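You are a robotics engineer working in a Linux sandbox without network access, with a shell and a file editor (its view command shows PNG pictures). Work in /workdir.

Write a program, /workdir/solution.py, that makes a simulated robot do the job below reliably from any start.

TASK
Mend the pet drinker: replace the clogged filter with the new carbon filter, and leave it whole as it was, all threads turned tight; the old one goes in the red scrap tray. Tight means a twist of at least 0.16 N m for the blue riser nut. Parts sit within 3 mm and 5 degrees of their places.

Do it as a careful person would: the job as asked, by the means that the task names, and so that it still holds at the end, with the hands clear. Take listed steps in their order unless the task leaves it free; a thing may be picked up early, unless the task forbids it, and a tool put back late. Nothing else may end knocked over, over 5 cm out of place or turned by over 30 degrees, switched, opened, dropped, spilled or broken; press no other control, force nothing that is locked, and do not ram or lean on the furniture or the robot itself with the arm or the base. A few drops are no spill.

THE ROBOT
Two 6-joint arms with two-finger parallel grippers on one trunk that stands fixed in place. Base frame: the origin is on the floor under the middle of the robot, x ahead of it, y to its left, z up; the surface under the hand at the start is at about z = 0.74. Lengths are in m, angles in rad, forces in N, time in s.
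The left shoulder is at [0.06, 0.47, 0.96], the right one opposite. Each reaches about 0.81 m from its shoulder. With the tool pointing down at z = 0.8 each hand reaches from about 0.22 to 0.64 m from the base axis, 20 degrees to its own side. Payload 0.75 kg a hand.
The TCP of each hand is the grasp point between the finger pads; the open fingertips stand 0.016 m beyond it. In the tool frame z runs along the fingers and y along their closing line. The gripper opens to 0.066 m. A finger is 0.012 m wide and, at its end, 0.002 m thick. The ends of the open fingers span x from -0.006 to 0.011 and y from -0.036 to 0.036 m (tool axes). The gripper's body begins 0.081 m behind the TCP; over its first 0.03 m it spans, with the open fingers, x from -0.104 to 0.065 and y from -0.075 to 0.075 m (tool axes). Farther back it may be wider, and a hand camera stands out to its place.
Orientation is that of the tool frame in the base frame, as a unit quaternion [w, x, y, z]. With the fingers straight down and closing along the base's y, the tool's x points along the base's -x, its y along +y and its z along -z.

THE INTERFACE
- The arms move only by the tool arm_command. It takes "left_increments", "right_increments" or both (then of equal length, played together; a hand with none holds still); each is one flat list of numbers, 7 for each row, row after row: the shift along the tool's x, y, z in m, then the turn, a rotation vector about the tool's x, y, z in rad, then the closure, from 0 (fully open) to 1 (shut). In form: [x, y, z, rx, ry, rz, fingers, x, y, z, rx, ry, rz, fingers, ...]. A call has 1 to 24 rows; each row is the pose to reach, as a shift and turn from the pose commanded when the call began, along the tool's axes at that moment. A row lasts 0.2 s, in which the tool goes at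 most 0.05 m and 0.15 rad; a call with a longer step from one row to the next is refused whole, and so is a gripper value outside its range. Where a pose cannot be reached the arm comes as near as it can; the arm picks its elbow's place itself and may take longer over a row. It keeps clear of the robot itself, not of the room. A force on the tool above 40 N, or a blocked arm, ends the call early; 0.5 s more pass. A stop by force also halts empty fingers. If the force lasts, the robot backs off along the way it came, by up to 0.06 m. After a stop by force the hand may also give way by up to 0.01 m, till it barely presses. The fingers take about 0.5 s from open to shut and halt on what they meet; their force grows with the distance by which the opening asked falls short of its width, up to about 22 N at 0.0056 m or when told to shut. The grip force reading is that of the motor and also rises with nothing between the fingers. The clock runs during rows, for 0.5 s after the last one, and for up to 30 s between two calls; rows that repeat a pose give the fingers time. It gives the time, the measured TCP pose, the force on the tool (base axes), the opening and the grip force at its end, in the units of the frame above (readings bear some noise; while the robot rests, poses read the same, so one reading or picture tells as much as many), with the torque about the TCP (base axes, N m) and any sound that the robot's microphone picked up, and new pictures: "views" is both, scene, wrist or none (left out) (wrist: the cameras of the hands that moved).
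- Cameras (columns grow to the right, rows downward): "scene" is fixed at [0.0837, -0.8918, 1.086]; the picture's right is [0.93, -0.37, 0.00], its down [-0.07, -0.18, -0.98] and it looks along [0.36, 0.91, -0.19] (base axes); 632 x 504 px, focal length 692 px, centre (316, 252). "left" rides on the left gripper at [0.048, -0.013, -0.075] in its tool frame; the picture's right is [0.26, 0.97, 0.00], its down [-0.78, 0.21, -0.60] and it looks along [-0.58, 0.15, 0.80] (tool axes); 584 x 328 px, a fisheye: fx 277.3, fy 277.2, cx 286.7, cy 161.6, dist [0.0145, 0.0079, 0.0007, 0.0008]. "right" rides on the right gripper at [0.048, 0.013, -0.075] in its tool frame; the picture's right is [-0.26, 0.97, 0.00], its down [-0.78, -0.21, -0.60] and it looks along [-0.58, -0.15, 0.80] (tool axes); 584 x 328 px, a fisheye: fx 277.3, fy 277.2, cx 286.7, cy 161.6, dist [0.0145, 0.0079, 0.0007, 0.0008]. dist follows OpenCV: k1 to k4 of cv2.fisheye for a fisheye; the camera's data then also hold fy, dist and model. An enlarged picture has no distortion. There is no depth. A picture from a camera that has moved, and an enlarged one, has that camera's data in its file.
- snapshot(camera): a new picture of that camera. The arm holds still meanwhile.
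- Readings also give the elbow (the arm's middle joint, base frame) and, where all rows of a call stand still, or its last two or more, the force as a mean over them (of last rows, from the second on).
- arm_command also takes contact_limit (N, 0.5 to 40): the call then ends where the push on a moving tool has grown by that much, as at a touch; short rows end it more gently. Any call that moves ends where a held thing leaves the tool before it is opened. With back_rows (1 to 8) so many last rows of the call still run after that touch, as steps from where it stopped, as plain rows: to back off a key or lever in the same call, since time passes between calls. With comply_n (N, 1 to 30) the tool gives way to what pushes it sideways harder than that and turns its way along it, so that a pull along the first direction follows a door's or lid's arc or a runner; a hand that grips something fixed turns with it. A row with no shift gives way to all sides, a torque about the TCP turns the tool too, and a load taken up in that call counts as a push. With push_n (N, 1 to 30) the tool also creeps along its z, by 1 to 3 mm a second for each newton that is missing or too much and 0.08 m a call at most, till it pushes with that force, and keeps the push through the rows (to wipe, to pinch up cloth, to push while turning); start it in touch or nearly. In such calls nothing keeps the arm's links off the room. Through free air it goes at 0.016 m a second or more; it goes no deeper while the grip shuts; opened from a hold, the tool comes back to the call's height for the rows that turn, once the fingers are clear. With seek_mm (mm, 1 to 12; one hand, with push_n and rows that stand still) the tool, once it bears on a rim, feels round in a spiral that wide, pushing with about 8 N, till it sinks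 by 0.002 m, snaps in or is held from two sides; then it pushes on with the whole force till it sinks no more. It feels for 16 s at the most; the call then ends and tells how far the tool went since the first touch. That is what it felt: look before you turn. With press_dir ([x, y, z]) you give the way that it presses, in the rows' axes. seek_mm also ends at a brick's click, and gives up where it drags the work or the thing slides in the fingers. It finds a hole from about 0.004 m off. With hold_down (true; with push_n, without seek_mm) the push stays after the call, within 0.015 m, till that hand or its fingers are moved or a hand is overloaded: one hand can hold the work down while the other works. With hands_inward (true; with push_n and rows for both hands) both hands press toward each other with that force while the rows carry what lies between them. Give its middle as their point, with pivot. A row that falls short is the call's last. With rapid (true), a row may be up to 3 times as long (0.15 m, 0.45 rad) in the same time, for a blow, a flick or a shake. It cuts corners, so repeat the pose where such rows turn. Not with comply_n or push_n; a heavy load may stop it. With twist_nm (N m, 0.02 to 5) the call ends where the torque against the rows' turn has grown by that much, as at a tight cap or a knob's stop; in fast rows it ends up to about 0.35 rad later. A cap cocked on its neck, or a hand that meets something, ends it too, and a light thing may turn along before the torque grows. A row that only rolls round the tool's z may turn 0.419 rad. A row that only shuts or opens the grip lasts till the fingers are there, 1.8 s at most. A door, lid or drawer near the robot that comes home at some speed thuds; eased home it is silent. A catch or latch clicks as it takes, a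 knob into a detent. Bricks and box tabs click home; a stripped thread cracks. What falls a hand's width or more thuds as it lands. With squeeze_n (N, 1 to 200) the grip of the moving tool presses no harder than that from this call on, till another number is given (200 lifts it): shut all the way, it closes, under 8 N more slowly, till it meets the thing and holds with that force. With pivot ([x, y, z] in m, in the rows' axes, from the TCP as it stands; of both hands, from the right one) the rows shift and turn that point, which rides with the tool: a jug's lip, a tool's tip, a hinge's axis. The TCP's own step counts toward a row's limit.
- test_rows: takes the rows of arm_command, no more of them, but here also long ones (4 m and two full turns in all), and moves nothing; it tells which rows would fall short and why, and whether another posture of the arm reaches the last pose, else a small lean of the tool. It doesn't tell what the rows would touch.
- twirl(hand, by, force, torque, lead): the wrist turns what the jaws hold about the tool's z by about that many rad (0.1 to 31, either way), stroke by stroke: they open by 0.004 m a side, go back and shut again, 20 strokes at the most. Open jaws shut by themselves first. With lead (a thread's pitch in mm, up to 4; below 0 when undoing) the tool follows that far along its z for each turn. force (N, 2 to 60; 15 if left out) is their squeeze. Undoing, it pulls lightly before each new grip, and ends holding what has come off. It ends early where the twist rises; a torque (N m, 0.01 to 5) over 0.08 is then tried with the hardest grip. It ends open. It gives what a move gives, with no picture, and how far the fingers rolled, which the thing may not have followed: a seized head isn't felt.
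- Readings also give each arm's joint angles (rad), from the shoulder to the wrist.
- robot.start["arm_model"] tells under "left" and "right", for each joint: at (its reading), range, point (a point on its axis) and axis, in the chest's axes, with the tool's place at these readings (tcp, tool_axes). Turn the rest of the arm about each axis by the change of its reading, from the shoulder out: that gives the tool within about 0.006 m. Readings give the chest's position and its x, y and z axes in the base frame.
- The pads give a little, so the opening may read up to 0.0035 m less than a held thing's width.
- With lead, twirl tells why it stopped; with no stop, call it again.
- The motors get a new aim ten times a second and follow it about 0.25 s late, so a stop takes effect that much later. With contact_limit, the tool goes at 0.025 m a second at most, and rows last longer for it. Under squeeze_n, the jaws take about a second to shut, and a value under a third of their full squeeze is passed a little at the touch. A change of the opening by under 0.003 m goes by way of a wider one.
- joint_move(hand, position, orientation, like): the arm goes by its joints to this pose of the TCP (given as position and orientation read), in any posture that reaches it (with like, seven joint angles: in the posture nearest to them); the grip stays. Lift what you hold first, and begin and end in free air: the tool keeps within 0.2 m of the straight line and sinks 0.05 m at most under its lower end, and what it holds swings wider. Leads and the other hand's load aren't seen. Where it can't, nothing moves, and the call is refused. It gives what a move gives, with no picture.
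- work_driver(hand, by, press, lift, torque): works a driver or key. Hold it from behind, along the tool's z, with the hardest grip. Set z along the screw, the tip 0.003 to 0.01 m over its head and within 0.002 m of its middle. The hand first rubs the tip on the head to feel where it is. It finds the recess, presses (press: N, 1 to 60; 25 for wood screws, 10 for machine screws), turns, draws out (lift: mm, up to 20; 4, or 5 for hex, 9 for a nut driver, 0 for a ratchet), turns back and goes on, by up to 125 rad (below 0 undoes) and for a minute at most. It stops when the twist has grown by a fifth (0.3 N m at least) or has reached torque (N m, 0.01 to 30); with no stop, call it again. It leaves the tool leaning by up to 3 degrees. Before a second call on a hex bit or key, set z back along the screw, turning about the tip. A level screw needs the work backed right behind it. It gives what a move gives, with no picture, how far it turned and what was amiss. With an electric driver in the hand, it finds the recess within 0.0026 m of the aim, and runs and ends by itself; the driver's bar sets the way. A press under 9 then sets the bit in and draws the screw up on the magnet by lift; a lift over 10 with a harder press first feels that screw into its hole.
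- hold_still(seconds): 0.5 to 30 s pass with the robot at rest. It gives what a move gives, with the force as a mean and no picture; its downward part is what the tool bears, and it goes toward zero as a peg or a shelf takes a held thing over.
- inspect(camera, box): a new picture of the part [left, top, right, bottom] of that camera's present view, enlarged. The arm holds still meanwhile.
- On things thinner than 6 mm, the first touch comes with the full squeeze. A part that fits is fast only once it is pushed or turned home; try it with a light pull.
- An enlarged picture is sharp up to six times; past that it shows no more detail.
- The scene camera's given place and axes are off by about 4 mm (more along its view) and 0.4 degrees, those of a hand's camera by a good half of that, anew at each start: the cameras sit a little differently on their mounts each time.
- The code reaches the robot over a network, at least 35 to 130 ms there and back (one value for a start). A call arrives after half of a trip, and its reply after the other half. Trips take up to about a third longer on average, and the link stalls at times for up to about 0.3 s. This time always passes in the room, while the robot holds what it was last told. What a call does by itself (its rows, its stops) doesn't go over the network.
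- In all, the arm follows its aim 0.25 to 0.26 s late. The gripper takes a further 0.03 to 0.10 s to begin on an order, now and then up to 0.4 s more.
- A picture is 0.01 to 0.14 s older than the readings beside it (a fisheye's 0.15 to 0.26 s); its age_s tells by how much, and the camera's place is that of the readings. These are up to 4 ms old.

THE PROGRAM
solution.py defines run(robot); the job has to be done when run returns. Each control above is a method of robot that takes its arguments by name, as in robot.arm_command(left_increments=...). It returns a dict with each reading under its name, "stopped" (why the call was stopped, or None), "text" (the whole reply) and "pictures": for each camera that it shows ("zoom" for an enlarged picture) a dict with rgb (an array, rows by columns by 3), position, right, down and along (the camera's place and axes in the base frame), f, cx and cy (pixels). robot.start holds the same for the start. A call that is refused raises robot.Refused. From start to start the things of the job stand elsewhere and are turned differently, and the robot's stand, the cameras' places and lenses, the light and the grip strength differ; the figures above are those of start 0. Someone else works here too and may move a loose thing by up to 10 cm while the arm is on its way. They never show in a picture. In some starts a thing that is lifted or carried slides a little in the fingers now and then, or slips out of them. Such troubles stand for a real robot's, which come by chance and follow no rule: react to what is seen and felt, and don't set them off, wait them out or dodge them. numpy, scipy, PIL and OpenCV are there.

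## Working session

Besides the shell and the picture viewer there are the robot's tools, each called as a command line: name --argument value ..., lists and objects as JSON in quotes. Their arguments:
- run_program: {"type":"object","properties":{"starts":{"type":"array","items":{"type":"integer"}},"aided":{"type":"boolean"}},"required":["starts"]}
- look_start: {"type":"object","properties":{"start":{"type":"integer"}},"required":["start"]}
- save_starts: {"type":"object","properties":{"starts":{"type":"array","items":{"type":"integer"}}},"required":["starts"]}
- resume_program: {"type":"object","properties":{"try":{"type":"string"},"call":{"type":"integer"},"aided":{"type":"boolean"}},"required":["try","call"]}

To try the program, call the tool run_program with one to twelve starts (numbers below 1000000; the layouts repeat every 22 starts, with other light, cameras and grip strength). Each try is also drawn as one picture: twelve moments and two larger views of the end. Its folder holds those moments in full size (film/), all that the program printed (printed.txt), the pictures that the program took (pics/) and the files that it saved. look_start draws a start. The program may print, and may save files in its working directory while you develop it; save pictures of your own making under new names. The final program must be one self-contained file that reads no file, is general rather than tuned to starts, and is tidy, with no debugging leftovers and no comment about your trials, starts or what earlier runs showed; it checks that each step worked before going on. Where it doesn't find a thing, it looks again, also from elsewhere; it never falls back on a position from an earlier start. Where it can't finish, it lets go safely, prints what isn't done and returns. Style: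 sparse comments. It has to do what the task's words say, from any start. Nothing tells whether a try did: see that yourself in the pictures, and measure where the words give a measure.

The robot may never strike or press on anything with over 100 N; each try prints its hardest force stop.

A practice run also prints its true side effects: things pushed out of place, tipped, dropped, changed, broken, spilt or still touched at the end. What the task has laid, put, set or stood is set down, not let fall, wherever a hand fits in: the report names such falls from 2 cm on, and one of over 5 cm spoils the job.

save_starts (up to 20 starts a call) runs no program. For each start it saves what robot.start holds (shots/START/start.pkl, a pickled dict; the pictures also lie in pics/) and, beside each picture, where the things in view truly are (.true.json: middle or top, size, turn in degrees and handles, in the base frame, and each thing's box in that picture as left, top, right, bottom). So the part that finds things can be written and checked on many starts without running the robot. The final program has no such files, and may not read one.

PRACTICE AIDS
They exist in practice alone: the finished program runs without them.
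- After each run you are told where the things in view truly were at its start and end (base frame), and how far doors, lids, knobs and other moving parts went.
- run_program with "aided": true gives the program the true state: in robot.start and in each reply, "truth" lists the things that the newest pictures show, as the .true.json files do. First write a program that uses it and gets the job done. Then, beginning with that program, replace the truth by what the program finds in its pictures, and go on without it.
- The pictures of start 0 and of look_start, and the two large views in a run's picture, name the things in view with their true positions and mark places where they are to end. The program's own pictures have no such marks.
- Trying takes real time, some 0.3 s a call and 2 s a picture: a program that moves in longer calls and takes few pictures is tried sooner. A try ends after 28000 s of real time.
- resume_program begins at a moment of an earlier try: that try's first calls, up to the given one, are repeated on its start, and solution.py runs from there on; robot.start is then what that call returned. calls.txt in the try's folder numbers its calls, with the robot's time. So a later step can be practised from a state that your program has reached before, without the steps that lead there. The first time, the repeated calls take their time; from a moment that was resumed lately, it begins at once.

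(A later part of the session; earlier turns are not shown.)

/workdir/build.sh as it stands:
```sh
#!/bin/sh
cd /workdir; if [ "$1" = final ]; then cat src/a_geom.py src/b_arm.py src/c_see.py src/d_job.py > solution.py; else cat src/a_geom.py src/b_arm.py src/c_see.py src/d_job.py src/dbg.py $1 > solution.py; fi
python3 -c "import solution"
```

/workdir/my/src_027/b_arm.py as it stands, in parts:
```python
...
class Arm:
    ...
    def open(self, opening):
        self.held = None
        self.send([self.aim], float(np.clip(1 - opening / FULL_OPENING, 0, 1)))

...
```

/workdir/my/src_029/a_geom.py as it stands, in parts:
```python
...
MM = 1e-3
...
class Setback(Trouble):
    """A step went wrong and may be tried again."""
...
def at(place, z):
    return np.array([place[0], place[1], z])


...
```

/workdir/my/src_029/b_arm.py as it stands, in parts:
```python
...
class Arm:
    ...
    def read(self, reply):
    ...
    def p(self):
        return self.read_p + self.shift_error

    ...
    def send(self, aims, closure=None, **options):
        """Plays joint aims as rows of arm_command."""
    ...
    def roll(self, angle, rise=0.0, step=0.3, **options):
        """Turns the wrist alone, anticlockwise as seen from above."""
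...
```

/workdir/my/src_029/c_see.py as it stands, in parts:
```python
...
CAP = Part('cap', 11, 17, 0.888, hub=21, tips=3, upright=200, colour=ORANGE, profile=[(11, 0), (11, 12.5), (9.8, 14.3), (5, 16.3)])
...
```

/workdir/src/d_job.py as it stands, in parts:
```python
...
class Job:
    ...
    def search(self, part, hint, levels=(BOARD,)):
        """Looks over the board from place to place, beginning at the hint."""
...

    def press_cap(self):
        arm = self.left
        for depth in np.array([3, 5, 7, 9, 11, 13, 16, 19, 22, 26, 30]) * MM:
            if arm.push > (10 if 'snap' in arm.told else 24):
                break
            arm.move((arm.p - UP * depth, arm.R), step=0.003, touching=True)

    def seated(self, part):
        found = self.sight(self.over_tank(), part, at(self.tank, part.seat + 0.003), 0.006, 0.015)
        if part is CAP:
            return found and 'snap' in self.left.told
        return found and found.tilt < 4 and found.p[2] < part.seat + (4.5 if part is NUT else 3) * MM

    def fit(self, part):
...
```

```bash
cd /workdir && cat > my/press.py <<'EOF'
import glob,re,sys
for r in sorted(glob.glob('runs/%s/trace.txt'%sys.argv[1])):
    on=False
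    for l in open(r):
        if '  press_cap' in l and 'TROUBLE' not in l: on=True; out=[]; continue
        if on and re.search('let_go|TROUBLE',l): on=False; print(r[5:-10].ljust(15),' '.join(out))
        if on and '!!' in l: out.append('<%s>'%l.split()[-1])
        m=re.search(r'\. l \d+ \[(.*?)\].*F \[(.*?)\]',l)
        if on and m: out.append('%.1f:%s'%(float(m[1].split()[2]),m[2].split(',')[2].strip()))
EOF
python3 my/press.py '031_*'; grep -n -B14 -A40 'not seen on the riser' runs/031_start66019/trace.txt | cut -c1-220 | head -120
```

```text
031_start1013   907.1:7.6 906.9:8.8 906.8:9.7 <snap> 905.9:14.6
031_start1013   908.5:2.9 908.5:4.7 <snap> 907.1:9.9 907.1:11.3
031_start1013   907.3:5.2 907.4:7.3 <snap> 906.2:13.0
031_start1021   907.1:3.6 <snap> 905.8:10.2
031_start1021   909.3:2.2 908.9:7.3 908.5:9.4 <snap> 907.7:14.9
031_start1021   908.1:6.9 908.3:7.8 <snap> 907.1:10.8
031_start233    908.8:3.2 908.8:3.8 908.5:7.5 908.4:7.7 <snap> 907.5:14.7
031_start233    907.8:4.5 907.9:2.2 907.6:7.2 <snap> 906.8:10.7
031_start233    910.8:1.6 909.3:1.1 907.2:5.2 907.1:6.6 907.1:6.3 906.9:9.5 <snap> 906.0:15.8
031_start31     907.3:6.0 907.0:8.1 907.0:9.5 <snap> 906.2:10.5
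031_start31     907.6:3.2 907.2:9.1 <snap> 906.0:10.9
031_start31     905.4:8.1 905.4:9.1 <snap> 904.6:12.8
031_start35     908.2:2.9 908.2:2.5 908.0:9.8 <snap> 907.2:8.5 907.0:8.7 906.8:16.1
031_start35     907.6:4.5 907.5:6.1 907.9:3.1 907.4:7.6 907.4:7.9 907.2:7.4 <snap> 906.3:12.4
031_start35     909.2:2.6 909.1:3.4 909.1:5.7 908.9:9.5 908.9:8.9 <snap> 907.5:14.2
031_start41     907.5:1.3 907.4:3.9 907.3:5.3 <snap> 906.2:8.9 905.4:17.0
031_start41     907.1:3.9 907.2:3.4 906.2:7.0 <snap> 905.7:10.6
031_start41     907.2:3.9 907.1:6.1 906.9:6.4 <snap> 906.0:8.7 905.7:14.5
031_start53     908.6:2.2 908.4:5.3 <snap> 907.2:11.6
031_start53     906.5:5.2 906.3:5.6 <snap> 905.3:11.9
031_start53     906.9:7.0 906.8:7.3 906.7:9.0 <snap> 905.7:11.8
031_start66013  908.6:1.5 906.6:5.6 906.8:1.6 907.8:2.9 906.5:8.6 906.5:9.8 906.4:10.7 <snap> 905.5:12.9
031_start66013  907.4:-1.8 907.3:1.6 907.3:1.8 907.0:6.2 907.1:4.7 906.8:9.9 <snap> 905.8:16.5
031_start66013  906.3:3.3 906.2:6.0 906.1:6.8 906.0:7.8 <snap> 905.0:12.9
031_start66019  906.9:0.0 907.0:5.7 <snap> 905.9:9.9 905.8:15.7
031_start66019  912.8:2.4 913.0:3.5 914.8:0.3 914.7:3.0 914.3:7.6 908.8:1.7 905.3:7.8 896.6:13.6 891.0:13.2 876.1:10.1 864.8:15.8
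031_start66019  907.5:4.9 907.5:3.0 907.4:7.3 907.3:8.0 <snap> 906.4:14.0
031_start66019  907.0:8.8 907.1:4.8 906.9:7.2 <snap> 905.7:10.5
031_start9      906.5:6.6 906.2:9.0 <snap> 905.1:12.3
031_start9      907.7:6.1 907.6:6.0 <snap> 906.6:9.2 906.5:10.7
031_start9      906.9:5.5 906.8:7.0 <snap> 906.0:10.0 905.9:13.5
156-120  211   over_tank
157-122  213     see dish [532.6 154.4 843. ] (array([-0.3,  0. , -0.3]), array([-0. , -0.1]), 'yaw 14.1 sup 0.86') ([0.53, 0.152, 0.851], -90.0, 0) 0.2s
158-122  213     see cap [532.3 154.5 893. ] None ([0.575, 0.123, 0.854], -93.0, 0) 0.1s
159-122  213   locate cap
160-123  215       . l 6 [532.6 152.5 937.6] j7 0.59 op 65.9 F [-2.6, 1.9, -0.3] Tz -0.04
161-125  217     see dish [532.3 154.5 843. ] (array([ 0.6, -0.4, -0. ]), array([0., 0.]), 'yaw 14.1 sup 0.95') ([0.53, 0.152, 0.851], -90.0, 0) 0.1s
162-125  217     see cap [533.  154.1 893. ] None ([0.575, 0.123, 0.854], -93.0, 0) 0.1s
163-125  217   search cap [0.532, 0.154] 
164-126  219       . l 7 [475.8 164.5 945.6] j7 0.63 op 65.9 F [1.0, -0.4, -1.3] Tz -0.05
165-127  219     see cap [532.3 154.5 749. ] None ([0.575, 0.123, 0.854], -93.0, 0) 1.4s
166-127  219     see cap [533.  154.1 846. ] None ([0.575, 0.123, 0.854], -93.0, 0) 0.5s
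167-128  223       . l 6 [474.  154.  954.3] j7 0.65 op 65.9 F [-4.6, 3.1, -0.9] Tz -0.05
168-129  223     see cap [512.7 154.5 749. ] None ([0.575, 0.123, 0.854], -93.0, 0) 1.5s
169-129  223     see cap [533.  154.1 846. ] (array([ 47.5, -30.2,  -3.3]), array([0., 0.]), 'yaw -4.5 sup 0.79') ([0.575, 0.123, 0.854], -93.0, 0) 0.5s
170:129  223 TROUBLE in remove the cap is not seen on the riser
171:129  223 TROUBLE in fit the cap is not seen on the riser
172-129  223 free_hand
173-130  226       . l 1 [474.2 153.8 954.6] j7 0.65 op 65.9 F [-1.6, 2.7, -0.7] Tz -0.04
174-131  226       . l 2 [475.  153.4 955.2] j7 0.66 op 65.9 F [3.9, -2.4, 0.2] Tz 0.0
175-131  226 fit cap
176-131  226   pass_on cap left
177-131  226   over left cap 0.297
178-132  229       . l 11 [582.2 125.7 911.3] j7 0.01 op 65.9 F [-0.2, -0.7, 1.2] Tz 0.02
179-133  229     see cap [580.5 123.9 846. ] (array([-3.9,  1.6, -2. ]), array([0. , 0.1]), 'yaw 93.4 sup 0.94') ([0.575, 0.123, 0.854], -93.0, 0) 0.2s
180-133  229   grip left cap [0.577, 0.125, 0.844] 
181-134  231       . l 5 [574.4 124.7 872.4] j7 0.00 op 40.9 F [-1.5, 0.0, 1.5] Tz -0.06
182-135  232       . l 3 [575.7 126.9 865.8] j7 0.01 op 40.9 F [0.8, -0.6, 1.1] Tz -0.05
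183-136  233       . l 1 [575.9 128.  864.5] j7 0.01 op 20.9 F [-3.5, 2.2, 1.7] Tz -0.05
184-137  235       . l 4 [575.9 128.5 878.5] j7 0.01 op 20.9 F [1.3, 0.3, -2.2] Tz -0.02
185-138  235     see cap [576.4 126.1 858. ] (array([ 3.6,  0.3, -2.7]), array([ 0., -0.]), 'yaw 4.6 sup 0.98') ([0.576, 0.125, 0.869], -92.0, 2) 0.2s
186-138  235   park left 0.297 [0.422, 0.483, 0.749]
187-138  235   set_down left [0.422, 0.483, 0.749] 
188-139  240       . l 23 [416.7 478.2 812.2] j7 0.04 op 20.9 F [3.2, 0.8, -1.2] Tz -0.06
189-140  240     see cap [421.9 478.3 789.1] (array([-1.2, -0.2,  1.2]), array([0., 0.]), 'yaw -0.9 sup 1.00') ([0.419, 0.48, 0.802], -56.0, 3) 0.3s
190-141  242       . l 4 [418.7 481.2 780.1] j7 0.08 op 20.9 F [-2.0, 0.2, 1.7] Tz -0.03
191-142  244       . l 5 [417.2 483.7 768.1] j7 0.07 op 20.9 F [1.0, -0.9, 1.8] Tz 0.06
192-143  245       . l 2 [418.8 484.2 767.9] j7 0.10 op 20.9 F [-3.7, 0.9, 4.7] Tz 0.03
193-143  245   let_go left 0.807
194-144  247       . l 1 [419.1 484.2 768. ] j7 0.11 op 34.9 F [-0.3, 0.2, 0.0] Tz 0.04
195-145  249       . l 4 [419.  484.9 809.6] j7 0.09 op 34.9 F [0.4, 0.0, -2.8] Tz 0.01
196-146  250       . l 1 [419.4 484.4 810. ] j7 0.08 op 66.1 F [0.6, -0.2, -1.5] Tz 0.03
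197-147  250     see cap [422.6 484.6 749. ] (array([-1.1, -0. , -2.6]), array([-0. ,  0.1]), 'yaw 26.5 sup 1.00') ([0.421, 0.487, 0.757], -57.0, 0) 0.2s
198-147  250   over_tank
199-148  254       . l 19 [533.3 151.7 934.6] j7 0.58 op 66.1 F [-0.3, 0.0, 1.7] Tz -0.04
200-150  256     see dish [533.  154.1 843. ] (array([-0.3,  0.5, -0. ]), array([-0.1, -0.1]), 'yaw 14.2 sup 1.00') ([0.53, 0.152, 0.851], -90.0, 0) 0.2s
201-150  256   over left cap 0.0
202-151  261       . l 20 [415.8 484.  807.4] j7 -0.01 op 66.1 F [0.3, -0.9, 1.9] Tz 0.06
203-152  261     see cap [421.5 484.6 749. ] (array([-0.6,  0.7,  0.3]), array([-0. ,  0.1]), 'yaw 46.9 sup 1.00') ([0.421, 0.487, 0.757], -57.0, 0) 0.2s
204-152  261   grip left cap [0.421, 0.485, 0.749] 
205-153  263       . l 5 [420.8 484.8 776.9] j7 -0.01 op 41.0 F [-0.2, 0.4, 1.3] Tz -0.01
206-154  264       . l 3 [420.8 484.5 768.6] j7 -0.01 op 41.0 F [-0.4, -0.2, 1.2] Tz -0.04
207-155  265       . l 1 [420.5 485.4 768.6] j7 0.01 op 21.0 F [0.2, 0.0, 1.4] Tz -0.04
208-156  266       . l 4 [423.1 484.4 789.6] j7 0.01 op 21.0 F [1.3, 0.5, -2.9] Tz 0.04
209-157  266     see cap [423.7 484.3 770.3] (array([ 0.9,  0.1, -0.4]), array([-0.,  0.]), 'yaw -31.0 sup 1.00') ([0.424, 0.485, 0.779], -56.0, 1) 0.2s
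210-157  266   slip_on cap 
211-158  271       . l 20 [531.7 154.5 919.2] j7 0.59 op 21.0 F [-5.7, 3.9, -1.4] Tz -0.06
```

```bash
cd /workdir && sed -n 112,156p runs/031_start66019/trace.txt | cut -c1-200; echo; grep -n -B28 -A32 -m1 'press_cap' runs/022_start233/trace.txt | cut -c1-200
```

```text
 87  148       . l 1 [422.4 481.1 811.2] j7 0.01 op 65.5 F [0.2, 1.0, -1.9] Tz 0.0
 88  148     see cap [421.3 481.9 749. ] (array([-0.9, -0.5, -0.4]), array([-0. ,  0.1]), 'yaw 35.6 sup 1.00') ([0.421, 0.483, 0.757], -89.0, 0) 0.3s
 88  148 fit cap
 88  148   over_tank
 89  153       . l 19 [532.2 150.  931.6] j7 0.59 op 65.5 F [0.3, -0.7, 1.1] Tz -0.03
 91  155     see dish [532.7 154.5 843. ] (array([ 0.2, -0.1, -0.1]), array([-0.1,  0. ]), 'yaw 14.2 sup 1.00') ([0.53, 0.152, 0.851], -90.0, 0) 0.1s
 91  155   over left cap 0.0
 92  159       . l 20 [415.4 481.7 808.7] j7 -0.00 op 65.5 F [0.8, 0.0, 0.1] Tz 0.05
 93  159     see cap [420.4 481.4 749. ] (array([ 0.2, -0.4, -0.5]), array([-0. ,  0.1]), 'yaw 36.3 sup 1.00') ([0.421, 0.483, 0.757], -89.0, 0) 0.3s
 93  159   grip left cap [0.421, 0.481, 0.748] 
 94  161       . l 5 [420.6 480.2 777. ] j7 0.01 op 40.7 F [-0.7, 0.0, 0.9] Tz -0.05
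 95  162       . l 3 [421.4 480.9 768.9] j7 0.01 op 40.7 F [-2.1, 0.0, 0.4] Tz -0.03
 96  164       . l 1 [423.7 481.2 769. ] j7 0.01 op 20.8 F [-1.4, 0.5, 0.0] Tz -0.05
 97  165       . l 4 [424.2 483.3 788.5] j7 0.01 op 20.8 F [-0.4, -1.2, -1.9] Tz 0.03
 98  165     see cap [421.  483.1 768. ] (array([2.5, 0.3, 0.1]), array([0., 0.]), 'yaw -23.8 sup 1.00') ([0.423, 0.484, 0.777], -90.0, 1) 0.2s
 98  165   slip_on cap 
 99  170       . l 20 [531.4 156.3 923.5] j7 0.59 op 20.8 F [-4.3, 2.3, -0.5] Tz -0.02
100  170     see cap [530.7 156.7 903.1] (array([ 0. ,  0.1, -0.1]), array([-0., -0.]), 'yaw -20.2 sup 1.00') ([0.528, 0.154, 0.913], -90.0, 1) 0.3s
100  170     see dish [532.9 154.4 843. ] (array([-0.7, -0. , -0.2]), array([ 0.1, -0.1]), 'yaw 14.1 sup 1.00') ([0.53, 0.152, 0.851], -90.0, 0) 0.1s
101  171       . l 2 [533.4 154.4 922.9] j7 0.59 op 20.8 F [-6.7, 3.6, -0.7] Tz 0.05
101  171   work_in 0.895 [0.0, 0.0]
102  177       . l 24 [535.7 152.4 918. ] j7 0.59 op 20.8 F [4.0, -1.3, 0.6] Tz 0.01
103  182       . l 24 [533.  153.7 909.1] j7 0.60 op 20.8 F [-3.0, 2.2, -1.5] Tz 0.0
103  182   press_cap
104  183       . l 3 [534.4 153.2 912.8] j7 0.60 op 20.8 F [3.5, -1.6, 2.4] Tz 0.01
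105  184       . l 3 [534.6 153.2 913. ] j7 0.60 op 20.8 F [-1.0, 0.3, 3.5] Tz -0.01
106  186       . l 4 [536.6 151.4 914.8] j7 0.60 op 20.8 F [-0.5, 0.0, 0.3] Tz 0.0
107  187       . l 5 [539.4 148.8 914.7] j7 0.60 op 20.8 F [2.4, -1.2, 3.0] Tz 0.01
108  189       . l 5 [542.9 147.3 914.3] j7 0.60 op 20.8 F [4.6, -2.4, 7.6] Tz -0.04
109  191       . l 6 [546.  145.4 908.8] j7 0.60 op 20.8 F [3.8, -2.9, 1.7] Tz -0.01
110  193       . l 7 [549.9 142.5 905.3] j7 0.60 op 20.8 F [4.3, -2.3, 7.8] Tz 0.03
111  195       . l 8 [553.8 140.2 896.6] j7 0.60 op 20.9 F [1.5, -0.5, 13.6] Tz 0.01
112  197       . l 9 [562.3 135.4 891. ] j7 0.60 op 20.9 F [7.4, -3.6, 13.2] Tz -0.02
113  200       . l 10 [569.4 131.  876.1] j7 0.60 op 20.9 F [3.9, -2.3, 10.1] Tz -0.02
114  203       . l 12 [576.5 127.4 864.8] j7 0.60 op 20.9 F [0.6, -0.6, 15.8] Tz -0.05
114  203   let_go left 0.935
115  204       . l 1 [577.  125.5 864. ] j7 0.60 op 34.5 F [0.2, -0.1, 11.7] Tz -0.11
116  206       . l 7 [581.1 124.9 938.7] j7 0.59 op 34.7 F [0.5, -0.2, 1.5] Tz 0.02
117  207       . l 1 [580.7 124.5 936.8] j7 0.59 op 65.9 F [1.0, -0.5, 0.8] Tz 0.03
117  207   over_tank
118  209       . l 8 [533.5 157.5 929.7] j7 0.58 op 65.9 F [5.9, -4.8, 1.1] Tz 0.01
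120  211     see dish [532.2 154.3 843. ] (array([ 0.4,  0.1, -0.4]), array([-0. , -0.1]), 'yaw 14.1 sup 0.81') ([0.53, 0.152, 0.851], -90.0, 0) 0.4s
120  211     see cap [532.6 154.4 891. ] None ([0.575, 0.123, 0.854], -93.0, 0) 0.1s
120  211 remove cap
120  211   over_tank

588-440  835       . l 4 [529.6 156.1 933.9] j7 0.37 op 36.5 F [-6.8, 4.3, -0.5] Tz 0.06
589-441  836       . l 1 [529.  156.6 934.1] j7 0.37 op 65.7 F [-2.5, 2.7, -0.7] Tz -0.03
590-441  836   over_tank
591-442  839       . l 8 [530.3 153.7 934.1] j7 0.59 op 65.7 F [3.9, -3.2, 0.3] Tz -0.05
592-444  840     see dish [531.5 155.3 843. ] (array([ 0. ,  0.2, -0.3]), array([-0. ,  0.1]), 'yaw 11.7 sup 1.00') None 0.2s
593-444  840     see leaf [531.5 155.5 876. ] (array([ 0.2,  1. , -4.1]), array([0.4, 0.6]), 'yaw -3.7 sup 0.99') None 0.2s
594-444  840 fit cap
595-444  840   over left cap 0.0
596-445  845       . l 19 [423.4 478.  807.8] j7 0.01 op 65.7 F [0.1, 0.0, 1.9] Tz 0.04
597-446  845     see cap [423.5 484.2 749. ] (array([ 0.6,  0.2, -1.1]), array([-0.,  0.]), 'yaw -5.2 sup 1.00') None 0.2s
598-446  845   grip left cap [0.424, 0.484, 0.748] 
599-447  847       . l 5 [423.7 485.9 774.6] j7 0.02 op 40.9 F [1.7, -0.3, 0.7] Tz 0.03
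600-448  849       . l 3 [423.6 485.6 767.7] j7 0.03 op 40.9 F [-1.2, 1.3, 0.7] Tz 0.0
601-449  850       . l 2 [422.3 485.3 766.8] j7 0.03 op 40.9 F [-2.0, 0.1, 0.5] Tz 0.02
602-450  851       . l 2 [424.3 484.5 765.8] j7 0.03 op 40.9 F [0.4, 1.0, 0.5] Tz 0.03
603-451  852       . l 2 [425.2 484.  766.6] j7 0.02 op 40.9 F [-1.0, -0.5, -2.4] Tz 0.04
604-452  853       . l 2 [425.3 483.9 766.9] j7 0.02 op 40.9 F [-1.1, 0.0, -1.7] Tz -0.04
605-453  854       . l 1 [425.4 483.7 767.1] j7 0.02 op 21.1 F [0.8, 0.7, -0.8] Tz 0.0
606-454  855       . l 4 [425.  483.7 786.3] j7 0.01 op 21.1 F [-0.3, 0.2, -2.5] Tz -0.02
607-455  855     see cap [423.7 484.4 767.1] (array([ 0.7, -0.6,  1. ]), array([ 0., -0.]), 'yaw -22.0 sup 1.00') None 0.2s
608-455  855   slip_on cap 
609-456  860       . l 19 [530.9 156.3 919.8] j7 0.59 op 21.1 F [-6.2, 4.5, -1.6] Tz -0.06
610-457  860     see cap [530.2 156.7 901.6] (array([ 0. , -0.1, -0.3]), array([ 0., -0.]), 'yaw -21.0 sup 1.00') None 0.2s
611-457  860     see dish [531.5 155.5 843. ] (array([ 0.1, -0.2,  0.1]), array([0.2, 0.2]), 'yaw 11.6 sup 1.00') None 0.1s
612-457  860   work_in 0.895 [0.0, 0.0]
613-458  866       . l 24 [533.7 155.5 915.3] j7 0.60 op 21.1 F [-2.2, 1.7, 0.2] Tz -0.06
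614-459  871       . l 24 [532.9 153.8 911.3] j7 0.61 op 21.1 F [-0.9, 0.6, -1.3] Tz 0.02
615-460  877       . l 24 [532.3 155.  907.2] j7 0.61 op 21.1 F [4.6, -2.3, 3.7] Tz -0.01
616:460  877   press_cap
617-461  878       . l 3 [533.  154.8 911. ] j7 0.61 op 21.1 F [-3.3, 1.9, -0.9] Tz -0.04
618-462  879       . l 3 [533.1 154.6 913.4] j7 0.61 op 21.1 F [-5.2, 2.9, -0.2] Tz -0.01
619-463  881       . l 4 [535.2 153.7 912.8] j7 0.62 op 21.1 F [4.3, -3.0, 4.5] Tz -0.06
620-464  882       . l 5 [536.6 152.7 912.8] j7 0.63 op 21.1 F [3.6, -2.7, 7.3] Tz -0.02
621-465  884       . l 5 [538.3 151.9 912.9] j7 0.63 op 21.1 F [3.8, -3.5, 8.8] Tz -0.04
622-466  886       . l 6 [540.9 150.5 912.9] j7 0.64 op 21.1 F [2.9, -2.6, 9.6] Tz -0.03
623-466  886   TROUBLE in slip_on the cap sticks on the riser
624-466  886 TROUBLE in fit the cap sticks on the riser
625-466  886 free_hand
626-466  886   draw_off
627-467  888       . l 5 [532.7 155.2 920.2] j7 0.65 op 21.1 F [7.4, -4.3, 0.7] Tz -0.03
628-468  890       . l 3 [532.3 155.8 925.9] j7 0.65 op 21.1 F [-1.8, 1.1, -1.1] Tz -0.05
629-468  890   park left 0.0
630-468  890   set_down left [0.423, 0.485, 0.749] 
631-469  894       . l 19 [424.4 481.2 806. ] j7 0.02 op 21.1 F [0.7, -0.4, 1.5] Tz 0.01
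632-470  894     see cap [423.9 481.1 787.5] (array([ 0.2,  0.2, -0.5]), array([-0.,  0.]), 'yaw 2.0 sup 1.00') None 0.2s
633-471  896       . l 4 [422.6 483.5 775.8] j7 0.03 op 21.1 F [0.4, 0.0, 2.1] Tz 0.0
634-472  898       . l 4 [423.7 483.8 766.9] j7 0.03 op 21.1 F [-2.7, -0.9, 3.4] Tz 0.0
635-473  899       . l 3 [424.3 483.7 766.7] j7 0.03 op 21.1 F [0.0, 0.0, 9.6] Tz 0.0
636-473  899   let_go left 0.806
637-474  901       . l 1 [424.3 484.2 766.8] j7 0.04 op 34.9 F [0.3, 0.3, -0.6] Tz 0.0
638-475  902       . l 4 [426.  483.7 808.4] j7 0.02 op 34.9 F [0.3, -0.6, -2.4] Tz -0.02
639-476  904       . l 1 [424.4 483.9 808.8] j7 0.02 op 65.9 F [-0.5, 0.6, -1.9] Tz 0.03
640-477  904     see cap [424.  483.9 749. ] (array([-1.4,  0.1, -0.8]), array([-0. ,  0.1]), 'yaw 13.1 sup 1.00') None 0.2s
641-477  904 fit cap
642-477  904   over_tank
643-478  908       . l 19 [530.8 156.9 927.3] j7 0.60 op 65.9 F [-6.7, 5.0, -1.3] Tz -0.04
644-480  910     see dish [531.6 155.4 843. ] (array([0.3, 0.2, 0. ]), array([-0. ,  0.1]), 'yaw 12.0 sup 1.00') None 0.2s
645-480  910   over left cap 0.0
646-481  915       . l 20 [424.2 481.7 812.2] j7 0.01 op 65.9 F [3.2, 0.1, -1.2] Tz 0.0
647-482  915     see cap [422.6 484.  749. ] (array([ 0.2,  0.3, -1.1]), array([-0.,  0.]), 'yaw 15.2 sup 1.00') None 0.2s
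648-482  915   grip left cap [0.423, 0.484, 0.748] 
```

```bash
cd /workdir && sed -n 58,84p runs/031_start66019/trace.txt | cut -c1-200; cat my/show.py
```

```text
 47   87       . l 3 [424.  481.9 770.4] j7 0.01 op 40.9 F [-1.4, -0.2, 1.0] Tz 0.07
 48   88       . l 2 [419.4 481.9 768.2] j7 0.00 op 40.9 F [-0.1, -0.8, 1.5] Tz 0.04
 49   89       . l 2 [420.6 482.2 768.1] j7 0.01 op 40.9 F [-3.1, 0.3, 1.4] Tz -0.03
 50   90       . l 2 [422.  481.2 767.9] j7 -0.00 op 40.9 F [-3.2, 0.6, 1.3] Tz -0.01
 51   91       . l 1 [422.2 480.9 768. ] j7 -0.00 op 20.8 F [-2.5, 0.7, 0.6] Tz -0.01
 52   92       . l 4 [421.7 481.1 787.6] j7 -0.00 op 20.8 F [1.0, 0.0, -1.7] Tz 0.02
 53   92     see cap [421.2 481.8 768.4] (array([ 0.6, -0.6,  0.3]), array([0., 0.]), 'yaw -30.8 sup 1.00') ([0.422, 0.482, 0.778], -90.0, 1) 0.2s
 53   92   slip_on cap 
 54   97       . l 19 [534.3 151.4 924.4] j7 0.59 op 20.8 F [-0.1, 0.2, 0.6] Tz -0.05
 56   98     see cap [534.4 151.7 905. ] (array([ 0.3, -0. , -0.7]), array([0., 0.]), 'yaw 19.0 sup 0.98') ([0.532, 0.149, 0.914], -90.0, 1) 0.2s
 56   98     see dish [532.6 154.7 843. ] (array([-0.1,  0. , -0.2]), array([ 0.1, -0.1]), 'yaw 14.2 sup 1.00') ([0.53, 0.152, 0.851], -90.0, 0) 0.1s
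 57  100       . l 2 [531.5 156.  912. ] j7 0.59 op 20.8 F [7.6, -4.9, 0.4] Tz -0.01
 58  101       . l 2 [531.5 156.1 915.2] j7 0.59 op 20.8 F [6.2, -4.5, -0.2] Tz 0.04
 59  102       . l 2 [532.1 156.3 922.9] j7 0.59 op 20.8 F [6.0, -4.0, -0.8] Tz 0.04
 59  102   work_in 0.895 [0.0, 0.0]
 60  107       . l 24 [531.6 156.  913.2] j7 0.59 op 20.8 F [5.3, -5.0, 0.9] Tz 0.02
 61  113       . l 24 [530.9 154.9 907.4] j7 0.59 op 20.8 F [0.1, 0.8, -1.2] Tz -0.01
 61  113   press_cap
 62  114       . l 3 [531.1 154.9 906.9] j7 0.59 op 20.8 F [3.9, -2.1, 0.0] Tz 0.0
 63  115       . l 3 [531.5 155.1 907. ] j7 0.59 op 20.8 F [1.5, -0.2, 5.7] Tz 0.06
 64  116    !! None heard: snap
 64  116       . l 4 [531.8 155.2 905.9] j7 0.59 op 20.8 F [0.9, -0.3, 9.9] Tz 0.07
 65  118       . l 5 [531.8 155.2 905.8] j7 0.59 op 20.8 F [0.8, -0.7, 15.7] Tz 0.11
 65  118   let_go left 0.935
 66  119       . l 1 [531.  156.4 895.8] j7 0.59 op 35.7 F [1.2, -1.4, 9.5] Tz 0.06
 67  120       . l 4 [528.6 157.6 931.6] j7 0.58 op 34.9 F [-3.8, 1.8, -1.7] Tz 0.04
 68  122       . l 1 [528.4 157.3 931.8] j7 0.58 op 65.9 F [-1.8, 0.5, -0.6] Tz 0.06
import sys,pickle,numpy as np,cv2,re
from PIL import Image
run,pat,cols,scale=sys.argv[1],sys.argv[2],int(sys.argv[3]),float(sys.argv[4])
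ims=[]
for r in run.split(','):
  for e in pickle.load(open('runs/%s/log.pkl'%r,'rb')):
    if re.search(pat,e['tag']):
        im=cv2.resize(e['view']['rgb'],None,fx=scale,fy=scale,interpolation=cv2.INTER_AREA).copy()
        cv2.putText(im,'%d %s'%(e['n'],e['tag']),(3,14),0,.45,(255,255,0),1); ims.append(im)
h=max(i.shape[0] for i in ims); w=max(i.shape[1] for i in ims)
out=np.zeros((h*((len(ims)-1)//cols+1),w*cols,3),np.uint8)
for k,i in enumerate(ims): out[k//cols*h:k//cols*h+i.shape[0],k%cols*w:k%cols*w+i.shape[1]]=i
Image.fromarray(out).save('my/a.png'); print(len(ims))
```

```bash
cd /workdir && cat > my/press2.py <<'EOF'
import glob,re,sys,numpy as np
num=lambda s:np.array([float(x) for x in re.findall(r'-?\d+\.?\d*',s)])
rows=[]
for r in sorted(sum((glob.glob('runs/%s/trace.txt'%g) for g in sys.argv[1:]),[])):
    on=False; p=None
    for l in open(r):
        m=re.search(r'\. l \d+ \[(.*?)\].*F \[(.*?)\]',l)
        if m: p=num(m[1]); F=num(m[2])[2]
        s=re.search(r'see cap \[(.*?)\] \(array\((.*?)\)',l)
        if s and not on: foot=num(s[1])+num(s[2])-p
        s=re.search(r'see dish \[(.*?)\] \(array\((.*?)\)',l)
        if s and not on: tank=num(s[1])+num(s[2])
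        if '  press_cap' in l and 'TROUBLE' not in l: on=True; out=[(p[2]+foot[2]-888,np.hypot(*(p+foot-tank)[:2]),F)]; snap=False; continue
        if on and re.search('let_go|TROUBLE',l): on=False; rows.append((r[5:-10],snap,np.array(out)))
        if on and 'snap' in l: snap=True
        if on and m: out.append((p[2]+foot[2]-888,np.hypot(*(p+foot-tank)[:2]),F))
np.set_printoptions(precision=1,suppress=True,linewidth=200)
ok=[o for _,s,o in rows if s]
print(len(ok),'snapped; max dz',np.sort([o[:,0].max() for o in ok])[-8:],'min dz',np.sort([o[:,0].min() for o in ok])[:8],'max off',np.sort([o[:,1].max() for o in ok])[-8:],'steps',np.bincount([len(o)-1 for o in ok]),'max F',max(o[:,2].max() for o in ok))
for n,s,o in rows:
    if not s: print(n,o.T)
EOF
python3 my/press2.py '02[247]_*' '031_*'
```

```text
65 snapped; max dz [2.1 2.1 2.1 2.2 2.3 2.4 2.5 4. ] min dz [-2.7 -2.3 -2.3 -2.3 -2.  -1.7 -1.5 -1.5] max off [1.4 1.5 1.5 1.5 1.5 1.5 1.6 2. ] steps [ 0  1  9 17 25  7  2  3  1] max F 17.0
022_start233 [[ 0.7  4.5  6.9  6.3  6.3  6.4  6.4]
 [ 0.   0.7  0.9  3.2  4.9  6.8  9.7]
 [ 3.7 -0.9 -0.2  4.5  7.3  8.8  9.6]]
031_start66019 [[  0.6   4.3   4.5   6.3   6.2   5.8   0.3  -3.2 -11.9 -17.5 -32.4 -43.7]
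 [  0.2   1.7   1.8   4.5   8.3  12.   15.6  20.5  25.   34.7  43.1  51. ]
 [ -1.5   2.4   3.5   0.3   3.    7.6   1.7   7.8  13.6  13.2  10.1  15.8]]
```

```bash
cd /workdir && python3 - <<'EOF'
p='src/d_job.py'; s=open(p).read()
a=s.index("    def press_cap(self):"); b=s.index("    def seated(self, part):")
s=s[:a]+'''    def press_cap(self):
        """Presses harder and harder, until the cap has snapped on or has left the riser."""
        arm = self.left
        for _ in range(12):
            astray = np.linalg.norm(arm.load - at(self.tank, CAP.seat)) > 5.5 * MM
            if astray or arm.push > (10 if 'snap' in arm.told else 24):
                break
            arm.roll(0, rise=-3 * MM)
        arm.send([(arm.aim + arm.q) / 2, arm.q])
        if 'snap' not in arm.told:
            raise Setback('the cap does not snap on')

'''+s[b:]
open(p,'w').write(s)
EOF
sed -i 's/\* 3$/* 4/' my/cap.py && cat my/cap.py && ./build.sh my/cap.py && grep -n "snap\|press" my/mock.py my/mc.py | head
```

```text
_init = Job.__init__
def init(self, robot):
    _init(self, robot)
    self.to_do = [(self.remove, CAP), (self.fit, CAP)] * 4
Job.__init__ = init
my/mock.py:3:np.set_printoptions(precision=3,suppress=True,linewidth=200)
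my/mock.py:57:                if h[0] is CAP and s.f[a]>8: s.text='heard: snap'
```

run_program --starts '[66013,233,66019,1013,35,41,1021,1003,52005,66022]' --aided true

```text
start 66013: the program ran to its end; ended at 339 s after 203 calls; force stops 0; side effects: none; picture: runs/032_start66013/film.png
truly, at the start (base frame, m): carbon filter middle [0.384, 0.005, 0.76], turned -95.0 degrees; steel hair sieve middle [0.53, 0.152, 0.832], turned -90.0 degrees; white drinking dish middle [0.53, 0.152, 0.851], turned -90.0 degrees; green leaf spout middle [0.53, 0.152, 0.88], turned -90.0 degrees; blue riser nut middle [0.53, 0.152, 0.866], turned -90.0 degrees; orange spout cap middle [0.53, 0.152, 0.896], turned -90.0 degrees; clogged filter middle [0.53, 0.152, 0.818], turned -90.0 degrees; drinker scrap top [0.575, -0.158, 0.753], turned -90.0 degrees; fridge door middle [0.361, 0.976, 1.262], turned to -0.0 degrees (shut 0.0, open 112.0); red scrap tray middle [0.575, -0.158, 0.764], turned -90.0 degrees; pet drinker tank middle [0.53, 0.152, 0.822], turned -90.0 degrees; grey drinker board middle [0.5, 0.152, 0.744], turned -90.0 degrees
truly, at the end (base frame, m): carbon filter middle [0.384, 0.005, 0.76], turned -95.0 degrees; steel hair sieve middle [0.53, 0.152, 0.832], turned -90.0 degrees; white drinking dish middle [0.53, 0.152, 0.851], turned -90.0 degrees; green leaf spout middle [0.53, 0.153, 0.88], turned -89.0 degrees; blue riser nut middle [0.53, 0.152, 0.866], turned -89.0 degrees; orange spout cap middle [0.53, 0.152, 0.896], turned -84.0 degrees; clogged filter middle [0.53, 0.152, 0.818], turned -90.0 degrees; drinker scrap top [0.575, -0.158, 0.753], turned -90.0 degrees; pet drinker tank middle [0.53, 0.152, 0.822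], turned -90.0 degrees; grey drinker board middle [0.5, 0.152, 0.744], turned -90.0 degrees; red scrap tray middle [0.575, -0.158, 0.764], turned -90.0 degrees
truly, parts that move: fridge door turns from 0 (shut) to 112 (open) degrees: -0 at the start, -0 to -0 on the way, -0 at the end
The drinker is mended.

start 233: the program ran to its end; ended at 332 s after 193 calls; force stops 0; side effects: none; picture: runs/032_start233/film.png
truly, at the start (base frame, m): carbon filter middle [0.384, 0.005, 0.76], turned -95.0 degrees; white drinking dish middle [0.53, 0.152, 0.851], turned -90.0 degrees; green leaf spout middle [0.53, 0.152, 0.88], turned -90.0 degrees; orange spout cap middle [0.53, 0.152, 0.896], turned -90.0 degrees; drinker scrap top [0.575, -0.158, 0.753], turned -90.0 degrees; red scrap tray middle [0.575, -0.158, 0.764], turned -90.0 degrees; pet drinker tank middle [0.53, 0.152, 0.822], turned -90.0 degrees; grey drinker board middle [0.5, 0.152, 0.744], turned -90.0 degrees
truly, at the end (base frame, m): carbon filter middle [0.384, 0.005, 0.76], turned -95.0 degrees; white drinking dish middle [0.53, 0.152, 0.851], turned -90.0 degrees; green leaf spout middle [0.531, 0.152, 0.88], turned -89.0 degrees; orange spout cap middle [0.53, 0.152, 0.896], turned -90.0 degrees; drinker scrap top [0.575, -0.158, 0.753], turned -90.0 degrees; pet drinker tank middle [0.53, 0.152, 0.822], turned -90.0 degrees; grey drinker board middle [0.5, 0.152, 0.744], turned -90.0 degrees; red scrap tray middle [0.575, -0.158, 0.764], turned -90.0 degrees
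The drinker is mended.

start 66019: the program ran to its end; ended at 348 s after 216 calls; force stops 0; side effects: none; picture: runs/032_start66019/film.png
truly, at the start (base frame, m): carbon filter middle [0.366, 0.062, 0.76], turned 112.0 degrees; steel hair sieve middle [0.53, 0.152, 0.832], turned -90.0 degrees; white drinking dish middle [0.53, 0.152, 0.851], turned -90.0 degrees; green leaf spout middle [0.53, 0.152, 0.88], turned -90.0 degrees; orange spout cap middle [0.53, 0.152, 0.896], turned -90.0 degrees; clogged filter middle [0.53, 0.152, 0.818], turned -90.0 degrees; drinker scrap top [0.575, -0.158, 0.753], turned -90.0 degrees; pet drinker tank middle [0.53, 0.152, 0.822], turned -90.0 degrees; grey drinker board middle [0.5, 0.152, 0.744], turned -90.0 degrees; red scrap tray middle [0.575, -0.158, 0.764], turned -90.0 degrees
truly, at the end (base frame, m): carbon filter middle [0.366, 0.062, 0.76], turned 112.0 degrees; steel hair sieve middle [0.53, 0.151, 0.832], turned -90.0 degrees; white drinking dish middle [0.53, 0.151, 0.851], turned -90.0 degrees; green leaf spout middle [0.53, 0.151, 0.88], turned -89.0 degrees; orange spout cap middle [0.53, 0.151, 0.896], turned -91.0 degrees; clogged filter middle [0.53, 0.151, 0.818], turned -90.0 degrees; pet drinker tank middle [0.53, 0.151, 0.822], turned -90.0 degrees; grey drinker board middle [0.5, 0.152, 0.744], turned -90.0 degrees; red scrap tray middle [0.575, -0.158, 0.764], turned -90.0 degrees
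The drinker is mended.

start 1013: the program ran to its end; ended at 283 s after 179 calls; force stops 0; side effects: none; picture: runs/032_start1013/film.png
truly, at the start (base frame, m): carbon filter middle [0.445, 0.008, 0.76], turned -139.0 degrees; white drinking dish middle [0.43, 0.152, 0.851], turned -90.0 degrees; green leaf spout middle [0.43, 0.152, 0.88], turned -90.0 degrees; orange spout cap middle [0.43, 0.152, 0.896], turned -90.0 degrees; drinker scrap top [0.475, -0.158, 0.753], turned -90.0 degrees; pet drinker tank middle [0.43, 0.152, 0.822], turned -90.0 degrees; red scrap tray middle [0.475, -0.158, 0.764], turned -90.0 degrees; grey drinker board middle [0.4, 0.152, 0.744], turned -90.0 degrees; pet drinker leaflet middle [0.69, 0.152, 0.873], turned -90.0 degrees
truly, at the end (base frame, m): carbon filter middle [0.445, 0.008, 0.76], turned -139.0 degrees; white drinking dish middle [0.43, 0.152, 0.851], turned -90.0 degrees; green leaf spout middle [0.43, 0.152, 0.88], turned -89.0 degrees; orange spout cap middle [0.43, 0.152, 0.896], turned -96.0 degrees; drinker scrap top [0.475, -0.158, 0.753], turned -90.0 degrees; pet drinker tank middle [0.43, 0.152, 0.822], turned -90.0 degrees; red scrap tray middle [0.475, -0.158, 0.764], turned -90.0 degrees; grey drinker board middle [0.4, 0.152, 0.744], turned -90.0 degrees; pet drinker leaflet middle [0.69, 0.152, 0.873], turned -90.0 degrees
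The drinker is mended.

start 35: the program ran to its end; ended at 328 s after 194 calls; force stops 0; side effects: none; picture: runs/032_start35/film.png
truly, at the start (base frame, m): carbon filter middle [0.384, 0.005, 0.76], turned -95.0 degrees; white drinking dish middle [0.53, 0.152, 0.851], turned -90.0 degrees; green leaf spout middle [0.53, 0.152, 0.88], turned -90.0 degrees; orange spout cap middle [0.53, 0.152, 0.896], turned -90.0 degrees; drinker scrap top [0.575, -0.158, 0.753], turned -90.0 degrees; red scrap tray middle [0.575, -0.158, 0.764], turned -90.0 degrees; pet drinker tank middle [0.53, 0.152, 0.822], turned -90.0 degrees; grey drinker board middle [0.5, 0.152, 0.744], turned -90.0 degrees
truly, at the end (base frame, m): carbon filter middle [0.384, 0.005, 0.76], turned -95.0 degrees; white drinking dish middle [0.53, 0.152, 0.851], turned -90.0 degrees; green leaf spout middle [0.529, 0.152, 0.88], turned -90.0 degrees; orange spout cap middle [0.53, 0.152, 0.896], turned -76.0 degrees; drinker scrap top [0.575, -0.158, 0.753], turned -90.0 degrees; pet drinker tank middle [0.53, 0.152, 0.822], turned -90.0 degrees; grey drinker board middle [0.5, 0.152, 0.744], turned -90.0 degrees; red scrap tray middle [0.575, -0.158, 0.764], turned -90.0 degrees
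The drinker is mended.

start 41: the program ran to its end; ended at 331 s after 210 calls; force stops 0; side effects: none; picture: runs/032_start41/film.png
truly, at the start (base frame, m): carbon filter middle [0.366, 0.062, 0.76], turned 112.0 degrees; steel hair sieve middle [0.53, 0.152, 0.832], turned -90.0 degrees; white drinking dish middle [0.53, 0.152, 0.851], turned -90.0 degrees; green leaf spout middle [0.53, 0.152, 0.88], turned -90.0 degrees; orange spout cap middle [0.53, 0.152, 0.896], turned -90.0 degrees; clogged filter middle [0.53, 0.152, 0.818], turned -90.0 degrees; drinker scrap top [0.575, -0.158, 0.753], turned -90.0 degrees; red scrap tray middle [0.575, -0.158, 0.764], turned -90.0 degrees; pet drinker tank middle [0.53, 0.152, 0.822], turned -90.0 degrees; grey drinker board middle [0.5, 0.152, 0.744], turned -90.0 degrees
truly, at the end (base frame, m): carbon filter middle [0.366, 0.062, 0.76], turned 112.0 degrees; white drinking dish middle [0.53, 0.152, 0.851], turned -90.0 degrees; green leaf spout middle [0.529, 0.152, 0.88], turned -90.0 degrees; orange spout cap middle [0.53, 0.152, 0.896], turned -91.0 degrees; drinker scrap top [0.575, -0.158, 0.753], turned -90.0 degrees; pet drinker tank middle [0.53, 0.152, 0.822], turned -90.0 degrees; grey drinker board middle [0.5, 0.152, 0.744], turned -90.0 degrees; red scrap tray middle [0.575, -0.158, 0.764], turned -90.0 degrees
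The drinker is mended.

start 1021: the program ran to its end; ended at 268 s after 170 calls; force stops 0; side effects: none; picture: runs/032_start1021/film.png
truly, at the start (base frame, m): carbon filter middle [0.385, -0.04, 0.76], turned 17.0 degrees; steel hair sieve middle [0.53, 0.202, 0.832], turned -90.0 degrees; white drinking dish middle [0.53, 0.202, 0.851], turned -90.0 degrees; green leaf spout middle [0.53, 0.202, 0.88], turned -90.0 degrees; blue riser nut middle [0.53, 0.202, 0.866], turned -90.0 degrees; orange spout cap middle [0.53, 0.202, 0.896], turned -90.0 degrees; drinker scrap top [0.575, -0.108, 0.753], turned -90.0 degrees; pet drinker tank middle [0.53, 0.202, 0.822], turned -90.0 degrees; grey drinker board middle [0.5, 0.202, 0.744], turned -90.0 degrees; red scrap tray middle [0.575, -0.108, 0.764], turned -90.0 degrees
truly, at the end (base frame, m): carbon filter middle [0.385, -0.04, 0.76], turned 17.0 degrees; steel hair sieve middle [0.53, 0.201, 0.832], turned -90.0 degrees; white drinking dish middle [0.53, 0.201, 0.851], turned -90.0 degrees; green leaf spout middle [0.529, 0.201, 0.88], turned -90.0 degrees; blue riser nut middle [0.53, 0.201, 0.866], turned -90.0 degrees; orange spout cap middle [0.53, 0.201, 0.896], turned -92.0 degrees; drinker scrap top [0.575, -0.108, 0.753], turned -90.0 degrees; pet drinker tank middle [0.53, 0.201, 0.822], turned -90.0 degrees; grey drinker board middle [0.5, 0.202, 0.744], turned -90.0 degrees; red scrap tray middle [0.575, -0.108, 0.764], turned -90.0 degrees
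The drinker is mended.

start 1003: the program ran to its end; ended at 329 s after 199 calls; force stops 0; side effects: none; picture: runs/032_start1003/film.png
truly, at the start (base frame, m): carbon filter middle [0.384, 0.005, 0.76], turned -95.0 degrees; white drinking dish middle [0.53, 0.152, 0.851], turned -90.0 degrees; green leaf spout middle [0.53, 0.152, 0.88], turned -90.0 degrees; blue riser nut middle [0.53, 0.152, 0.866], turned -90.0 degrees; orange spout cap middle [0.53, 0.152, 0.896], turned -90.0 degrees; clogged filter middle [0.53, 0.152, 0.818], turned -90.0 degrees; drinker scrap top [0.575, -0.158, 0.753], turned -90.0 degrees; red scrap tray middle [0.575, -0.158, 0.764], turned -90.0 degrees; pet drinker tank middle [0.53, 0.152, 0.822], turned -90.0 degrees; grey drinker board middle [0.5, 0.152, 0.744], turned -90.0 degrees
truly, at the end (base frame, m): carbon filter middle [0.384, 0.005, 0.76], turned -95.0 degrees; white drinking dish middle [0.53, 0.152, 0.851], turned -90.0 degrees; green leaf spout middle [0.529, 0.152, 0.88], turned -89.0 degrees; orange spout cap middle [0.53, 0.152, 0.896], turned -65.0 degrees; clogged filter middle [0.53, 0.152, 0.818], turned -90.0 degrees; drinker scrap top [0.575, -0.158, 0.753], turned -90.0 degrees; pet drinker tank middle [0.53, 0.152, 0.822], turned -90.0 degrees; grey drinker board middle [0.5, 0.152, 0.744], turned -90.0 degrees; red scrap tray middle [0.575, -0.158, 0.764], turned -90.0 degrees
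The drinker is mended.

start 52005: the program ran to its end; ended at 341 s after 206 calls; force stops 0; side effects: none; picture: runs/032_start52005/film.png
truly, at the start (base frame, m): carbon filter middle [0.366, 0.062, 0.76], turned 112.0 degrees; steel hair sieve middle [0.53, 0.152, 0.832], turned -90.0 degrees; white drinking dish middle [0.53, 0.152, 0.851], turned -90.0 degrees; green leaf spout middle [0.53, 0.152, 0.88], turned -90.0 degrees; orange spout cap middle [0.53, 0.152, 0.896], turned -90.0 degrees; clogged filter middle [0.53, 0.152, 0.818], turned -90.0 degrees; drinker scrap top [0.575, -0.158, 0.753], turned -90.0 degrees; pet drinker tank middle [0.53, 0.152, 0.822], turned -90.0 degrees; grey drinker board middle [0.5, 0.152, 0.744], turned -90.0 degrees; red scrap tray middle [0.575, -0.158, 0.764], turned -90.0 degrees
truly, at the end (base frame, m): carbon filter middle [0.366, 0.062, 0.76], turned 112.0 degrees; steel hair sieve middle [0.53, 0.152, 0.832], turned -90.0 degrees; white drinking dish middle [0.53, 0.152, 0.851], turned -90.0 degrees; green leaf spout middle [0.53, 0.151, 0.88], turned -90.0 degrees; orange spout cap middle [0.53, 0.152, 0.896], turned -90.0 degrees; clogged filter middle [0.53, 0.152, 0.818], turned -90.0 degrees; drinker scrap top [0.575, -0.158, 0.753], turned -90.0 degrees; pet drinker tank middle [0.53, 0.152, 0.822], turned -90.0 degrees; grey drinker board middle [0.5, 0.152, 0.744], turned -90.0 degrees; red scrap tray middle [0.575, -0.158, 0.764], turned -90.0 degrees
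The drinker is mended.

start 66022: the program ran to its end; ended at 280 s after 182 calls; force stops 0; side effects: none; picture: runs/032_start66022/film.png
truly, at the start (base frame, m): carbon filter middle [0.281, -0.16, 0.76], turned 135.0 degrees; steel hair sieve middle [0.43, 0.052, 0.832], turned -90.0 degrees; white drinking dish middle [0.43, 0.052, 0.851], turned -90.0 degrees; green leaf spout middle [0.43, 0.052, 0.88], turned -90.0 degrees; blue riser nut middle [0.43, 0.052, 0.866], turned -90.0 degrees; orange spout cap middle [0.43, 0.052, 0.896], turned -90.0 degrees; drinker scrap top [0.475, -0.258, 0.753], turned -90.0 degrees; pet drinker tank middle [0.43, 0.052, 0.822], turned -90.0 degrees; red scrap tray middle [0.475, -0.258, 0.764], turned -90.0 degrees; grey drinker board middle [0.4, 0.052, 0.744], turned -90.0 degrees
truly, at the end (base frame, m): carbon filter middle [0.281, -0.16, 0.76], turned 135.0 degrees; steel hair sieve middle [0.43, 0.052, 0.832], turned -90.0 degrees; white drinking dish middle [0.43, 0.052, 0.851], turned -90.0 degrees; green leaf spout middle [0.43, 0.051, 0.88], turned -89.0 degrees; blue riser nut middle [0.43, 0.052, 0.866], turned -90.0 degrees; orange spout cap middle [0.43, 0.052, 0.896], turned -89.0 degrees; drinker scrap top [0.475, -0.258, 0.753], turned -90.0 degrees; red scrap tray middle [0.475, -0.258, 0.764], turned -90.0 degrees; pet drinker tank middle [0.43, 0.052, 0.822], turned -90.0 degrees
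The drinker is mended.
```

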